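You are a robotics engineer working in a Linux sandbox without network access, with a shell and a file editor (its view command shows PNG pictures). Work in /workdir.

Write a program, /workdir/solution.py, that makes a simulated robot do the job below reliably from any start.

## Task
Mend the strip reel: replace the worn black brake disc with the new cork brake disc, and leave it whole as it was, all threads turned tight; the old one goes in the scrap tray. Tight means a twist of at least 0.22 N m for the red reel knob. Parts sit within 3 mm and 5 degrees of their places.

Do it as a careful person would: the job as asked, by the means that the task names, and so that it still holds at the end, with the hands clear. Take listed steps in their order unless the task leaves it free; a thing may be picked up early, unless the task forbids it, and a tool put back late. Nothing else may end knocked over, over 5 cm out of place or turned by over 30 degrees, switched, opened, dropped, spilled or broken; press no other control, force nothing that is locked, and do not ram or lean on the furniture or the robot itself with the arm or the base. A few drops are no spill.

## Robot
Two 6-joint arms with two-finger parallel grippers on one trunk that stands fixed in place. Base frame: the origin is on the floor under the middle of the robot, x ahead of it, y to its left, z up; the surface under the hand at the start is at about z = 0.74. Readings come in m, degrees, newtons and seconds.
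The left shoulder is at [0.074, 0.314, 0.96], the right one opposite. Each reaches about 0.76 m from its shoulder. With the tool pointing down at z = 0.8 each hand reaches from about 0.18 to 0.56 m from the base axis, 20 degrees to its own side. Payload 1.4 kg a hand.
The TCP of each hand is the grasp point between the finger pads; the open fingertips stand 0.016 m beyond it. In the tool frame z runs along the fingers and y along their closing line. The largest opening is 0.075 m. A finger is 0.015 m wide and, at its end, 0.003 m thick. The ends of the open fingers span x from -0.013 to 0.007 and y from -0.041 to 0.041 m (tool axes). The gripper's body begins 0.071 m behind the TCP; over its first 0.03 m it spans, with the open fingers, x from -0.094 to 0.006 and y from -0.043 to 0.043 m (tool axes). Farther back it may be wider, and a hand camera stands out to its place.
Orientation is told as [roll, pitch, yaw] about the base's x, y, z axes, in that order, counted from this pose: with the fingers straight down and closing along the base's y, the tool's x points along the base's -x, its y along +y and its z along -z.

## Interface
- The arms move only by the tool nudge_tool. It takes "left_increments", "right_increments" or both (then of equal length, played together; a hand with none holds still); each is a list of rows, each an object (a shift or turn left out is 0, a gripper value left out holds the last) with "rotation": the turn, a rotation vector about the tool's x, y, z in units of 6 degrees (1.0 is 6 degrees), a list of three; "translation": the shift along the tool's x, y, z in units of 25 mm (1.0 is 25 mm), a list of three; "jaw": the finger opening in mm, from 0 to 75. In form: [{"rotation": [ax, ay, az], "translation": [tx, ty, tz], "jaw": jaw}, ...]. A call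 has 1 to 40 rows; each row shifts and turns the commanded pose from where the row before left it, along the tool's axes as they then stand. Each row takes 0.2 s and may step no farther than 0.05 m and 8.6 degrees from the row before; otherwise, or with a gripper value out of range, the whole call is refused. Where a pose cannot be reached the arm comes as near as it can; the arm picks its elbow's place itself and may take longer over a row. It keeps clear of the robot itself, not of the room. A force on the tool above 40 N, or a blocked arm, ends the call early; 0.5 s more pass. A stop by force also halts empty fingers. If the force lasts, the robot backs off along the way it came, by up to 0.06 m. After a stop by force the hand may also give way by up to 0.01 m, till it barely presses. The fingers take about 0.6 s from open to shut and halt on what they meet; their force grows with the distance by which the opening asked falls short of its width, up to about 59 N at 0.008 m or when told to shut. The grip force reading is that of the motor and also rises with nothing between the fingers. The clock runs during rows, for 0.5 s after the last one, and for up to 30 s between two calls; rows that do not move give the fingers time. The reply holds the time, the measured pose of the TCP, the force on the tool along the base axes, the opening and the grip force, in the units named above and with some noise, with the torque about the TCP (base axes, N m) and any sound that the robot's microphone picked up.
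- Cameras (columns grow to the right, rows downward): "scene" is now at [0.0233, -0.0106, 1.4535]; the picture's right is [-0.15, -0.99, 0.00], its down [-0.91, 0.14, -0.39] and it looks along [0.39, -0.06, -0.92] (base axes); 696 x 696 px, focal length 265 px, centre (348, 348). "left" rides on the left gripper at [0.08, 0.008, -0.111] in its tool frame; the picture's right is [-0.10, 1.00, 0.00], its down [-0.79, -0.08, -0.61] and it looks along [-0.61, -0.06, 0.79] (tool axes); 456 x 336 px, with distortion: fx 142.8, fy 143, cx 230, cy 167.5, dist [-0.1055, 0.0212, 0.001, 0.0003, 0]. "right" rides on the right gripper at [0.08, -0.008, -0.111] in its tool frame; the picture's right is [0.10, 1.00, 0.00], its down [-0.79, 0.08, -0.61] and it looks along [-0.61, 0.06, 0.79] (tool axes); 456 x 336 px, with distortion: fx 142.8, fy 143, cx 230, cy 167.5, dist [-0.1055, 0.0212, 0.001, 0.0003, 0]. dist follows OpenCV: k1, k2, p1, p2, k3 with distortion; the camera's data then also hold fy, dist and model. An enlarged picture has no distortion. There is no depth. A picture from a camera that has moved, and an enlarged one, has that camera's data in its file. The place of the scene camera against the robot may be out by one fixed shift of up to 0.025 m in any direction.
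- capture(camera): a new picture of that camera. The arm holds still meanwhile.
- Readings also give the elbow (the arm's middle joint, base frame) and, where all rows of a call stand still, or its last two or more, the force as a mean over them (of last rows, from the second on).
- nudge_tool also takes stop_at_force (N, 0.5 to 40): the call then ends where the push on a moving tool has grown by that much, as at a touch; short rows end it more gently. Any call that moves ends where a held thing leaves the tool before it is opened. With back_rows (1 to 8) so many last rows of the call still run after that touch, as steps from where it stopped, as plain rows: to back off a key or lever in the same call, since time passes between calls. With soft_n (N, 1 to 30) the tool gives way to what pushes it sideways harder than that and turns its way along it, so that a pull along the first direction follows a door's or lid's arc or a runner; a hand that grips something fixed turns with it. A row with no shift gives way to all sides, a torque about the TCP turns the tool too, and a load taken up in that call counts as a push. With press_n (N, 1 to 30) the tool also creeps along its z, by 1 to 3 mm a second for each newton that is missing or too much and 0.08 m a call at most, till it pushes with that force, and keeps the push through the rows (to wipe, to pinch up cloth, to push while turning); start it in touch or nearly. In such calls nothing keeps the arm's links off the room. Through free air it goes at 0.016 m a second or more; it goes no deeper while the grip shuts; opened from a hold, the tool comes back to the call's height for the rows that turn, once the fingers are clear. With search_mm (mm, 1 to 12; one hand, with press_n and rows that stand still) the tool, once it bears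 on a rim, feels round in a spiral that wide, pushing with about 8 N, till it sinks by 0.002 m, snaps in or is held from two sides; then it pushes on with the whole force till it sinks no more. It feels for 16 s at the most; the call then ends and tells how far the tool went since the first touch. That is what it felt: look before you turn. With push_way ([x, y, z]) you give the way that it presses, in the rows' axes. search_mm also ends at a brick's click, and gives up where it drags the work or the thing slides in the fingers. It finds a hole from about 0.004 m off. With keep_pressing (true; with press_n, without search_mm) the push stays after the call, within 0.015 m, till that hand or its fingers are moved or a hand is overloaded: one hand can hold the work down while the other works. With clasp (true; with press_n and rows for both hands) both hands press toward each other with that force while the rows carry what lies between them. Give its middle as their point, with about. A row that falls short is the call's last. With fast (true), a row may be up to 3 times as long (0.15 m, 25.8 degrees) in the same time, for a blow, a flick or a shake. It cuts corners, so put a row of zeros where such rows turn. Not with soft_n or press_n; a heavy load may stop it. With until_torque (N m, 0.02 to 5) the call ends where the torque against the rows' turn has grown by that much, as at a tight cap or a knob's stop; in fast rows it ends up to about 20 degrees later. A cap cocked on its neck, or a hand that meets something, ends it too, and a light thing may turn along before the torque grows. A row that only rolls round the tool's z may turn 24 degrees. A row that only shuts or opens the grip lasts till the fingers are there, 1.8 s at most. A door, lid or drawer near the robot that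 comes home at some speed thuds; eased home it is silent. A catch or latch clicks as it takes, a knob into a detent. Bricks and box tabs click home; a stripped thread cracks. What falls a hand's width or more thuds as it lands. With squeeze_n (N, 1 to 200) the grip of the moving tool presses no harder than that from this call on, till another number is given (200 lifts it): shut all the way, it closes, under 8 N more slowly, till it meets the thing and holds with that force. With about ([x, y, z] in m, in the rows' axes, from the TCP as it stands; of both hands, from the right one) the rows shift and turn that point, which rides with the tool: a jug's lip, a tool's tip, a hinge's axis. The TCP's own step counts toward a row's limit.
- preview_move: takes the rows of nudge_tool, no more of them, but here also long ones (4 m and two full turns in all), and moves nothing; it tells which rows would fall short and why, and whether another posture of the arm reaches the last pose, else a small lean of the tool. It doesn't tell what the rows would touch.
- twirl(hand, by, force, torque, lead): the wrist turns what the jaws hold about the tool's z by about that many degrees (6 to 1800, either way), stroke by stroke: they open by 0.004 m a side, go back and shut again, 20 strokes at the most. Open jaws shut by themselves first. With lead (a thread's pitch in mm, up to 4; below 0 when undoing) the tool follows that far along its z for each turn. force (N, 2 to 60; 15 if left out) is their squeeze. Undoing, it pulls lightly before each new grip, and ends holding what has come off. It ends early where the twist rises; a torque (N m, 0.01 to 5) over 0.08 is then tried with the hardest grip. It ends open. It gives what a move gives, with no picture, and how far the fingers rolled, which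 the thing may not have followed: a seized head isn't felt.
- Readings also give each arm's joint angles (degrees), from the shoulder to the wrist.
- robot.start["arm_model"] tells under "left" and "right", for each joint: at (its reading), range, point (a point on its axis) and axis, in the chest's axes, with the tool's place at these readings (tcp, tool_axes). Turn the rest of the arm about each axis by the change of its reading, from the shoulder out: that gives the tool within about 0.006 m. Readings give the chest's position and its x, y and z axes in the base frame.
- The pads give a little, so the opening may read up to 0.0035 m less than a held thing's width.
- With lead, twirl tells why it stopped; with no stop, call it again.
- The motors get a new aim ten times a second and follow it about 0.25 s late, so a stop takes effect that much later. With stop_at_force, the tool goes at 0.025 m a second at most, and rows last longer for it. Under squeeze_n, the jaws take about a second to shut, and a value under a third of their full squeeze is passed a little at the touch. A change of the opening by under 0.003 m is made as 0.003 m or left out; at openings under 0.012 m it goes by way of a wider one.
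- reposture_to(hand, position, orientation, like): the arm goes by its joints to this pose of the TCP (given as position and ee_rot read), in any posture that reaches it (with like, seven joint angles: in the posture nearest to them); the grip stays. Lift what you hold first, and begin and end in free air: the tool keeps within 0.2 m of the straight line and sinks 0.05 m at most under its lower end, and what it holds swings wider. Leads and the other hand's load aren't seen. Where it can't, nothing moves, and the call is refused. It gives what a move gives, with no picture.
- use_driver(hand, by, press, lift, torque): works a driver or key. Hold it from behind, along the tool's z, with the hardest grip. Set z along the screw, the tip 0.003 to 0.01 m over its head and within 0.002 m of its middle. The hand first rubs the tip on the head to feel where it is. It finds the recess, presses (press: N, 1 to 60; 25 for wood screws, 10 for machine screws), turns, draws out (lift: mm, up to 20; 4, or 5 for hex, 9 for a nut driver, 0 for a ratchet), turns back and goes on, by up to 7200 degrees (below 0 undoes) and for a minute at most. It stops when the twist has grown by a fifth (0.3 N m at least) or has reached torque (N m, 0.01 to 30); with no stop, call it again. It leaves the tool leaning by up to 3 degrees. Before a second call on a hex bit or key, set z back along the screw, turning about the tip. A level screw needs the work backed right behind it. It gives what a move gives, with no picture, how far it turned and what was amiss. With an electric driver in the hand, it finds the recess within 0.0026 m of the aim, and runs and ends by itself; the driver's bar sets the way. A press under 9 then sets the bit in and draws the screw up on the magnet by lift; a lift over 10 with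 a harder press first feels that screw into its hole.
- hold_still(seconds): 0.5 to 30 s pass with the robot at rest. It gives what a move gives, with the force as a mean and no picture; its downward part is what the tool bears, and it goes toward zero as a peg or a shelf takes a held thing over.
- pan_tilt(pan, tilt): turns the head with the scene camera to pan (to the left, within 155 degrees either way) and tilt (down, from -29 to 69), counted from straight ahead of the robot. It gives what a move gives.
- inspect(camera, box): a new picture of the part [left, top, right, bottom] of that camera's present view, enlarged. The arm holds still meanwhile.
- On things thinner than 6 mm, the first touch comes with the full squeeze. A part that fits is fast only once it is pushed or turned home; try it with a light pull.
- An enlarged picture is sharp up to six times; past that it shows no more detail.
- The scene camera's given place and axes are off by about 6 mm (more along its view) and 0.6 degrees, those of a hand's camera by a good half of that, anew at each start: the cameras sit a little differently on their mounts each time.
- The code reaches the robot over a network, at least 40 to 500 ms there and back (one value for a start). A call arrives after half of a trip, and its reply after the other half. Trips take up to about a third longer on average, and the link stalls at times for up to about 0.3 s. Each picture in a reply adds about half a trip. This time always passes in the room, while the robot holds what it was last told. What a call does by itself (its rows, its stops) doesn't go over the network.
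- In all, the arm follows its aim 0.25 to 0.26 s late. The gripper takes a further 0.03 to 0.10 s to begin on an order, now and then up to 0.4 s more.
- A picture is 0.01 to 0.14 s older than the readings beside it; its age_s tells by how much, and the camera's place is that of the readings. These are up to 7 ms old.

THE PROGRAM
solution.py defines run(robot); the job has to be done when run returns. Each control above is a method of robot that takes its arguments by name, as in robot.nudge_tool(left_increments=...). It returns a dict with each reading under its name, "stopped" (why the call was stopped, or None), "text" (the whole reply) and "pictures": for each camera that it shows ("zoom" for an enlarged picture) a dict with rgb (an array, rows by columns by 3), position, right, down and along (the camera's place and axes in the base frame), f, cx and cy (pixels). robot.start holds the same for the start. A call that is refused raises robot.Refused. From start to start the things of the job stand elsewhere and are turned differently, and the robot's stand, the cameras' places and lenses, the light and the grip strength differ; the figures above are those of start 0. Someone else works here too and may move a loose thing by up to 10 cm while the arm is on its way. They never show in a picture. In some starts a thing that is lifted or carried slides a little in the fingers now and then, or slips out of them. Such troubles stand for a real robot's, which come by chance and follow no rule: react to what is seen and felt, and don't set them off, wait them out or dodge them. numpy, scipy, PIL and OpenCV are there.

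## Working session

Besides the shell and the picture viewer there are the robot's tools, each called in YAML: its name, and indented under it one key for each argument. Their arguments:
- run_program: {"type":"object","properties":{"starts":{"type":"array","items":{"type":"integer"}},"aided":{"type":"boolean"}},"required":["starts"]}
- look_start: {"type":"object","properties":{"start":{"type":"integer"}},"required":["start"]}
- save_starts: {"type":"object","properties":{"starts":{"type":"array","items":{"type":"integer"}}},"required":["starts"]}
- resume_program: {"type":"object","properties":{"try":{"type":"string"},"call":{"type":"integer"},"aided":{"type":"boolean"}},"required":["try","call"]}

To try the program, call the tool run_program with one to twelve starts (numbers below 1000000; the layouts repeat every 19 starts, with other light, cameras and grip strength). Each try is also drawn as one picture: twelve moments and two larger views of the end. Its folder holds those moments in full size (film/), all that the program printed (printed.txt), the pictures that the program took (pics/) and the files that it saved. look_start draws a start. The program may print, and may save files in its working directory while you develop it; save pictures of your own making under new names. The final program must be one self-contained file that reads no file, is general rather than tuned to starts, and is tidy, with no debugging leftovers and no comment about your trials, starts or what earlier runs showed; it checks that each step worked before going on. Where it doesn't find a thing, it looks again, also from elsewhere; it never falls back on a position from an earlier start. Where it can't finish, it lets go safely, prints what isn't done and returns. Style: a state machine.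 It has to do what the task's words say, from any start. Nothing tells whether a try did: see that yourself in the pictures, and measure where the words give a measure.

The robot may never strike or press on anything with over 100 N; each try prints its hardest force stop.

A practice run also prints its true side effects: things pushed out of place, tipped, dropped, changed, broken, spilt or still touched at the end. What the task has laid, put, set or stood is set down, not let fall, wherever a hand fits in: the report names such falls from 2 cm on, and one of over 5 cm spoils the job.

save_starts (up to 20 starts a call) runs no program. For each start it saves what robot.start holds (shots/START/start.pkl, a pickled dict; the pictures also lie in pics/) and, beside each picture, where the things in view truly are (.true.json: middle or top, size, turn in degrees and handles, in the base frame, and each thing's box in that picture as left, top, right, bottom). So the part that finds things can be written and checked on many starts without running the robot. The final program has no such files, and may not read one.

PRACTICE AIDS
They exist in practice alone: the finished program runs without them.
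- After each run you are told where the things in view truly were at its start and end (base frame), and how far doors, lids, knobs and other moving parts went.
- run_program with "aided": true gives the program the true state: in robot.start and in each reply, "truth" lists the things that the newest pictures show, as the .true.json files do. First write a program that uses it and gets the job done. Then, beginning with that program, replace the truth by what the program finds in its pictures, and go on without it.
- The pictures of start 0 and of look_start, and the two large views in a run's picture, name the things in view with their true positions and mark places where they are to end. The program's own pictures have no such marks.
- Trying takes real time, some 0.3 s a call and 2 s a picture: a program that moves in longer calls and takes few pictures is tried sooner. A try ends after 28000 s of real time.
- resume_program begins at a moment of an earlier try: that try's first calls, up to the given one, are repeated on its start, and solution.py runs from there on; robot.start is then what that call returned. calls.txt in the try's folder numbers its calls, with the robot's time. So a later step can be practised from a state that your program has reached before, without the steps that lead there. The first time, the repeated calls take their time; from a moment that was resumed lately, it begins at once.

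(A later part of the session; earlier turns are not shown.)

run_program:
  starts: [4,87,88,89,90,91,92,93,94,95]

```text
start 4: the program ran to its end; ended at 1006 s after 464 calls; force stops 0; side effects: none; picture: runs/043_start4/film.png
truly, at the start (base frame, m): new cork brake disc middle [0.363, -0.282, 0.745], turned 38.0 degrees; brass coil reel middle [0.427, 0.08, 0.799], turned -90.0 degrees; black star keeper middle [0.427, 0.08, 0.806], turned -90.0 degrees; red reel knob middle [0.427, 0.08, 0.848], turned -90.0 degrees; scrap tray top [0.375, -0.067, 0.744], turned 83.0 degrees; scrap tray middle [0.375, -0.067, 0.752], turned 83.0 degrees
truly, at the end (base frame, m): new cork brake disc middle [0.426, 0.08, 0.781], turned 98.0 degrees; brass coil reel middle [0.427, 0.08, 0.799], turned -99.0 degrees; black star keeper middle [0.428, 0.08, 0.806], turned -90.0 degrees; yellow brake spring middle [0.426, 0.079, 0.828], turned 36.0 degrees; red reel knob middle [0.427, 0.08, 0.848], turned 96.0 degrees; worn black brake disc middle [0.377, -0.067, 0.749], turned 144.0 degrees; scrap tray top [0.375, -0.067, 0.744], turned 83.0 degrees; white plug middle [0.251, -0.592, 0.747], turned 0.0 degrees; yellow plug middle [0.335, -0.592, 0.747], turned 0.0 degrees
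pick_up: the new cork brake disc lies a little way off
pick_up: the new cork brake disc lies a little way off
Done: the cork disc is in, the knob is tight and the worn disc lies in the tray.
calls 464 t 1006 cpu 32

start 87: the program ran to its end; ended at 906 s after 440 calls; force stops 0; side effects: none; picture: runs/043_start87/film.png
truly, at the start (base frame, m): new cork brake disc middle [0.419, 0.047, 0.745], turned -13.0 degrees; brass coil reel middle [0.477, 0.18, 0.799], turned -90.0 degrees; black star keeper middle [0.477, 0.18, 0.806], turned -90.0 degrees; yellow brake spring middle [0.477, 0.18, 0.828], turned -90.0 degrees; red reel knob middle [0.477, 0.18, 0.848], turned -90.0 degrees; scrap tray top [0.381, -0.142, 0.744], turned 31.0 degrees; scrap tray middle [0.381, -0.142, 0.752], turned 31.0 degrees
truly, at the end (base frame, m): new cork brake disc middle [0.477, 0.18, 0.781], turned -24.0 degrees; brass coil reel middle [0.477, 0.18, 0.799], turned -83.0 degrees; black star keeper middle [0.477, 0.179, 0.806], turned -89.0 degrees; yellow brake spring middle [0.477, 0.18, 0.828], turned -84.0 degrees; red reel knob middle [0.477, 0.18, 0.848], turned 88.0 degrees; worn black brake disc middle [0.379, -0.143, 0.749], turned -139.0 degrees; scrap tray top [0.381, -0.142, 0.744], turned 31.0 degrees; white plug middle [0.301, -0.492, 0.747], turned 0.0 degrees; yellow plug middle [0.385, -0.492, 0.747], turned 0.0 degrees
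Done: the cork disc is in, the knob is tight and the worn disc lies in the tray.
calls 440 t 906 cpu 29

start 88: the program ran to its end; ended at 819 s after 411 calls; force stops 0; side effects: none; picture: runs/043_start88/film.png
truly, at the start (base frame, m): new cork brake disc middle [0.423, 0.061, 0.745], turned 81.0 degrees; brass coil reel middle [0.377, 0.18, 0.799], turned -90.0 degrees; black star keeper middle [0.377, 0.18, 0.806], turned -90.0 degrees; red reel knob middle [0.377, 0.18, 0.848], turned -90.0 degrees; scrap tray top [0.266, 0.038, 0.744], turned -80.0 degrees; yellow plug middle [0.285, -0.492, 0.747], turned 1.0 degrees; scrap tray middle [0.266, 0.038, 0.752], turned -80.0 degrees; strip reel leaflet middle [0.62, 0.229, 0.873], turned -98.0 degrees
truly, at the end (base frame, m): new cork brake disc middle [0.378, 0.18, 0.781], turned 113.0 degrees; brass coil reel middle [0.378, 0.18, 0.799], turned -90.0 degrees; black star keeper middle [0.377, 0.18, 0.806], turned -90.0 degrees; yellow brake spring middle [0.378, 0.18, 0.828], turned -89.0 degrees; red reel knob middle [0.377, 0.18, 0.848], turned 99.0 degrees; worn black brake disc middle [0.265, 0.046, 0.749], turned -122.0 degrees; scrap tray top [0.266, 0.038, 0.744], turned -80.0 degrees; white plug middle [0.201, -0.492, 0.747], turned 1.0 degrees; yellow plug middle [0.285, -0.492, 0.747], turned 1.0 degrees
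Done: the cork disc is in, the knob is tight and the worn disc lies in the tray.
calls 411 t 819 cpu 24

start 89: the program ran to its end; ended at 1043 s after 456 calls; force stops 0; side effects: none; picture: runs/043_start89/film.png
truly, at the start (base frame, m): new cork brake disc middle [0.269, -0.107, 0.745], turned 46.0 degrees; brass coil reel middle [0.427, 0.08, 0.799], turned -90.0 degrees; black star keeper middle [0.427, 0.08, 0.806], turned -90.0 degrees; red reel knob middle [0.427, 0.08, 0.848], turned -90.0 degrees; scrap tray top [0.463, -0.127, 0.744], turned -146.0 degrees; scrap tray middle [0.463, -0.127, 0.752], turned -146.0 degrees
truly, at the end (base frame, m): new cork brake disc middle [0.427, 0.079, 0.781], turned 77.0 degrees; brass coil reel middle [0.427, 0.079, 0.799], turned -92.0 degrees; black star keeper middle [0.428, 0.08, 0.806], turned -90.0 degrees; yellow brake spring middle [0.428, 0.08, 0.828], turned -100.0 degrees; red reel knob middle [0.427, 0.08, 0.848], turned -16.0 degrees; worn black brake disc middle [0.45, -0.133, 0.749], turned -133.0 degrees; scrap tray top [0.463, -0.127, 0.744], turned -146.0 degrees; white plug middle [0.251, -0.592, 0.747], turned 0.0 degrees; yellow plug middle [0.335, -0.592, 0.747], turned 0.0 degrees
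pick_up: the worn black brake disc lies a little way off
Done: the cork disc is in, the knob is tight and the worn disc lies in the tray.
calls 456 t 1042 cpu 34

start 90: the program ran to its end; ended at 1516 s after 806 calls; force stops 0; side effects: none; picture: runs/043_start90/film.png
truly, at the start (base frame, m): new cork brake disc middle [0.318, -0.2, 0.745], turned -41.0 degrees; brass coil reel middle [0.477, 0.08, 0.799], turned -90.0 degrees; black star keeper middle [0.477, 0.08, 0.806], turned -90.0 degrees; yellow brake spring middle [0.477, 0.08, 0.828], turned -90.0 degrees; red reel knob middle [0.477, 0.08, 0.848], turned -90.0 degrees; scrap tray top [0.448, -0.202, 0.744], turned -110.0 degrees; scrap tray middle [0.448, -0.202, 0.752], turned -110.0 degrees
truly, at the end (base frame, m): new cork brake disc middle [0.478, 0.08, 0.781], turned -61.0 degrees; brass coil reel middle [0.478, 0.08, 0.799], turned -84.0 degrees; black star keeper middle [0.478, 0.08, 0.806], turned -91.0 degrees; yellow brake spring middle [0.478, 0.08, 0.828], turned -94.0 degrees; red reel knob middle [0.477, 0.08, 0.848], turned -79.0 degrees; worn black brake disc middle [0.448, -0.202, 0.749], turned -60.0 degrees; scrap tray top [0.448, -0.202, 0.744], turned -110.0 degrees; white plug middle [0.301, -0.592, 0.747], turned 0.0 degrees; yellow plug middle [0.385, -0.592, 0.747], turned 0.0 degrees; scrap tray middle [0.448, -0.202, 0.752], turned -110.0 degrees
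pick_up: the right hand was stopped on its way: stopped in row 8 (right hand): the held thing left the tool; the commanded pose is now the measured one
Done: the cork disc is in, the knob is tight and the worn disc lies in the tray.
calls 806 t 1516 cpu 38

start 91: the program ran to its end; ended at 925 s after 472 calls; force stops 0; side effects: none; picture: runs/043_start91/film.png
truly, at the start (base frame, m): new cork brake disc middle [0.447, 0.088, 0.745], turned -144.0 degrees; brass coil reel middle [0.477, 0.23, 0.799], turned -90.0 degrees; black star keeper middle [0.477, 0.23, 0.806], turned -90.0 degrees; yellow brake spring middle [0.477, 0.23, 0.828], turned -90.0 degrees; red reel knob middle [0.477, 0.23, 0.848], turned -90.0 degrees; scrap tray top [0.382, -0.145, 0.744], turned -96.0 degrees; scrap tray middle [0.382, -0.145, 0.752], turned -96.0 degrees
truly, at the end (base frame, m): new cork brake disc middle [0.478, 0.23, 0.781], turned -78.0 degrees; brass coil reel middle [0.477, 0.231, 0.799], turned -89.0 degrees; black star keeper middle [0.477, 0.23, 0.806], turned -91.0 degrees; yellow brake spring middle [0.477, 0.23, 0.828], turned -80.0 degrees; red reel knob middle [0.477, 0.23, 0.848], turned 90.0 degrees; worn black brake disc middle [0.382, -0.142, 0.749], turned -147.0 degrees; scrap tray top [0.382, -0.145, 0.744], turned -96.0 degrees; white plug middle [0.301, -0.442, 0.747], turned 0.0 degrees; yellow plug middle [0.385, -0.442, 0.747], turned 0.0 degrees
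pick_up: the yellow brake spring lies a little way off
Done: the cork disc is in, the knob is tight and the worn disc lies in the tray.
calls 472 t 925 cpu 35

start 92: the program ran to its end; ended at 859 s after 452 calls; force stops 0; side effects: none; picture: runs/043_start92/film.png
truly, at the start (base frame, m): new cork brake disc middle [0.319, 0.135, 0.745], turned -147.0 degrees; brass coil reel middle [0.477, 0.18, 0.799], turned -90.0 degrees; black star keeper middle [0.477, 0.18, 0.806], turned -90.0 degrees; red reel knob middle [0.477, 0.18, 0.848], turned -90.0 degrees; scrap tray top [0.498, -0.01, 0.744], turned 33.0 degrees; scrap tray middle [0.498, -0.01, 0.752], turned 33.0 degrees
truly, at the end (base frame, m): new cork brake disc middle [0.478, 0.179, 0.781], turned -130.0 degrees; brass coil reel middle [0.478, 0.181, 0.799], turned -84.0 degrees; black star keeper middle [0.477, 0.18, 0.806], turned -91.0 degrees; yellow brake spring middle [0.478, 0.18, 0.828], turned -88.0 degrees; red reel knob middle [0.477, 0.18, 0.848], turned 89.0 degrees; worn black brake disc middle [0.485, -0.019, 0.749], turned 129.0 degrees; scrap tray top [0.498, -0.01, 0.744], turned 33.0 degrees; white plug middle [0.301, -0.492, 0.747], turned 1.0 degrees; yellow plug middle [0.385, -0.492, 0.747], turned 1.0 degrees
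Done: the cork disc is in, the knob is tight and the worn disc lies in the tray.
calls 452 t 859 cpu 31

start 93: the program ran to its end; ended at 984 s after 457 calls; force stops 0; side effects: none; picture: runs/043_start93/film.png
truly, at the start (base frame, m): new cork brake disc middle [0.198, -0.147, 0.745], turned 6.0 degrees; brass coil reel middle [0.377, 0.08, 0.799], turned -90.0 degrees; black star keeper middle [0.377, 0.08, 0.806], turned -90.0 degrees; yellow brake spring middle [0.377, 0.08, 0.828], turned -90.0 degrees; red reel knob middle [0.377, 0.08, 0.848], turned -90.0 degrees; scrap tray top [0.408, -0.077, 0.744], turned 124.0 degrees; scrap tray middle [0.408, -0.077, 0.752], turned 124.0 degrees; strip reel leaflet middle [0.651, 0.106, 0.873], turned -106.0 degrees
truly, at the end (base frame, m): new cork brake disc middle [0.378, 0.08, 0.781], turned 123.0 degrees; brass coil reel middle [0.378, 0.08, 0.799], turned -104.0 degrees; black star keeper middle [0.378, 0.079, 0.806], turned -90.0 degrees; yellow brake spring middle [0.377, 0.08, 0.828], turned -91.0 degrees; red reel knob middle [0.377, 0.08, 0.848], turned 92.0 degrees; worn black brake disc middle [0.399, -0.076, 0.749], turned 167.0 degrees; scrap tray top [0.408, -0.077, 0.744], turned 124.0 degrees; white plug middle [0.201, -0.592, 0.747], turned 1.0 degrees; yellow plug middle [0.285, -0.592, 0.747], turned 1.0 degrees
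pick_up: the left hand was stopped on its way: stopped in row 8 (left hand): the held thing left the tool; the commanded pose is now the measured one
pick_up: the left hand was stopped on its way: stopped in row 15 (left hand): the held thing left the tool; the commanded pose is now the measured one
Done: the cork disc is in, the knob is tight and the worn disc lies in the tray.
calls 457 t 984 cpu 36

start 94: the program ran to its end; ended at 910 s after 408 calls; force stops 0; side effects: none; picture: runs/043_start94/film.png
truly, at the start (base frame, m): new cork brake disc middle [0.378, -0.027, 0.745], turned 42.0 degrees; brass coil reel middle [0.427, 0.23, 0.799], turned -90.0 degrees; black star keeper middle [0.427, 0.23, 0.806], turned -90.0 degrees; red reel knob middle [0.427, 0.23, 0.848], turned -90.0 degrees; scrap tray top [0.341, 0.108, 0.744], turned 163.0 degrees; yellow plug middle [0.335, -0.442, 0.747], turned 1.0 degrees; white plug middle [0.251, -0.442, 0.747], turned 1.0 degrees; scrap tray middle [0.341, 0.108, 0.752], turned 163.0 degrees
truly, at the end (base frame, m): new cork brake disc middle [0.427, 0.23, 0.781], turned 148.0 degrees; brass coil reel middle [0.427, 0.229, 0.799], turned -78.0 degrees; black star keeper middle [0.427, 0.23, 0.806], turned -90.0 degrees; yellow brake spring middle [0.427, 0.23, 0.828], turned -91.0 degrees; red reel knob middle [0.427, 0.23, 0.848], turned -88.0 degrees; worn black brake disc middle [0.338, 0.103, 0.749], turned -109.0 degrees; scrap tray top [0.341, 0.108, 0.744], turned 163.0 degrees; white plug middle [0.251, -0.442, 0.747], turned 1.0 degrees; yellow plug middle [0.335, -0.442, 0.747], turned 1.0 degrees
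Done: the cork disc is in, the knob is tight and the worn disc lies in the tray.
calls 408 t 910 cpu 24

start 95: the program ran to its end; ended at 897 s after 456 calls; force stops 0; side effects: none; picture: runs/043_start95/film.png
truly, at the start (base frame, m): new cork brake disc middle [0.405, 0.059, 0.745], turned -156.0 degrees; brass coil reel middle [0.477, 0.18, 0.799], turned -90.0 degrees; black star keeper middle [0.477, 0.18, 0.806], turned -90.0 degrees; yellow brake spring middle [0.477, 0.18, 0.828], turned -90.0 degrees; red reel knob middle [0.477, 0.18, 0.848], turned -90.0 degrees; scrap tray top [0.375, -0.121, 0.744], turned -171.0 degrees; scrap tray middle [0.375, -0.121, 0.752], turned -171.0 degrees; strip reel leaflet middle [0.675, 0.248, 0.873], turned -89.0 degrees
truly, at the end (base frame, m): new cork brake disc middle [0.477, 0.18, 0.781], turned -137.0 degrees; brass coil reel middle [0.477, 0.18, 0.799], turned -61.0 degrees; black star keeper middle [0.478, 0.181, 0.806], turned -90.0 degrees; yellow brake spring middle [0.478, 0.18, 0.828], turned -84.0 degrees; red reel knob middle [0.477, 0.18, 0.848], turned 163.0 degrees; worn black brake disc middle [0.376, -0.122, 0.749], turned -133.0 degrees; scrap tray top [0.375, -0.121, 0.744], turned -171.0 degrees; white plug middle [0.301, -0.492, 0.747], turned 0.0 degrees; yellow plug middle [0.385, -0.492, 0.747], turned 0.0 degrees
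park: the left hand was stopped on its way: stopped in row 8 (left hand): the held thing left the tool; the commanded pose is now the measured one
pick_up: the left hand was stopped on its way: stopped in row 11 (left hand): the held thing left the tool; the commanded pose is now the measured one
Done: the cork disc is in, the knob is tight and the worn disc lies in the tray.
calls 456 t 897 cpu 48
```

```bash
cd /workdir/dev; for f in vis core shapes job; do cp $f.py old/${f}_043.py; done; for r in ../runs/043_*; do echo -n "$(basename $r) "; sed -n '/== tighten/,/== check/p' $r/trace.txt | grep -o "Tz [-0-9.]*" | tail -4 | tr '\n' ' '; echo; done; awk 'length($0)>120 {print FILENAME":"FNR}' vis.py core.py shapes.py job.py | tr '\n' ' '; python3 -m pyflakes --version; python3 -m pycodestyle --version; cat ed.py
```

```text
043_start4 Tz 0.34 Tz 0.4 Tz 0.45 Tz 0.04 
043_start87 Tz 0.34 Tz 0.4 Tz 0.47 Tz 0.03 
043_start88 Tz 0.34 Tz 0.4 Tz 0.42 Tz 0.04 
043_start89 Tz 0.32 Tz 0.45 Tz 0.48 Tz 0.01 
043_start90 Tz 0.32 Tz 0.43 Tz 0.5 Tz 0.02 
043_start91 Tz 0.36 Tz 0.45 Tz 0.5 Tz -0.02 
043_start92 Tz 0.32 Tz 0.49 Tz 0.47 Tz 0.04 
043_start93 Tz 0.34 Tz 0.48 Tz 0.46 Tz 0.05 
043_start94 Tz 0.33 Tz 0.46 Tz 0.49 Tz 0.04 
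043_start95 Tz 0.29 Tz 0.43 Tz 0.46 Tz -0.01 
vis.py:108 vis.py:202 vis.py:229 core.py:113 core.py:261 core.py:268 core.py:301 shapes.py:28 shapes.py:38 shapes.py:217 shapes.py:218 shapes.py:248 job.py:45 job.py:418 job.py:440 job.py:459 job.py:505 job.py:518 job.py:548 job.py:615 job.py:811 def sub(f,*pairs):
    f='/workdir/dev/'+f; s=open(f).read()
    for a,b in pairs:
        assert s.count(a)==1,(f,s.count(a),a)
        s=s.replace(a,b)
    open(f,'w').write(s)
def method(f,name,text):
    """replace (or delete) the method of that name"""
    import re
    f='/workdir/dev/'+f; s=open(f).read()
    m=list(re.finditer(r'^    def %s\(.*?(?=^    def |^    # |^    @|^\S|\Z)'%name,s,re.S|re.M)); assert len(m)==1,(name,len(m))
    m=m[0]; old=m.group(0); tail=old[len(old.rstrip('\n')):]
    s=s[:m.start()]+(text.strip('\n')+tail if text else '')+s[m.end():]
    open(f,'w').write(s)
python3.13: No module named pyflakes
python3.13: No module named pycodestyle
```

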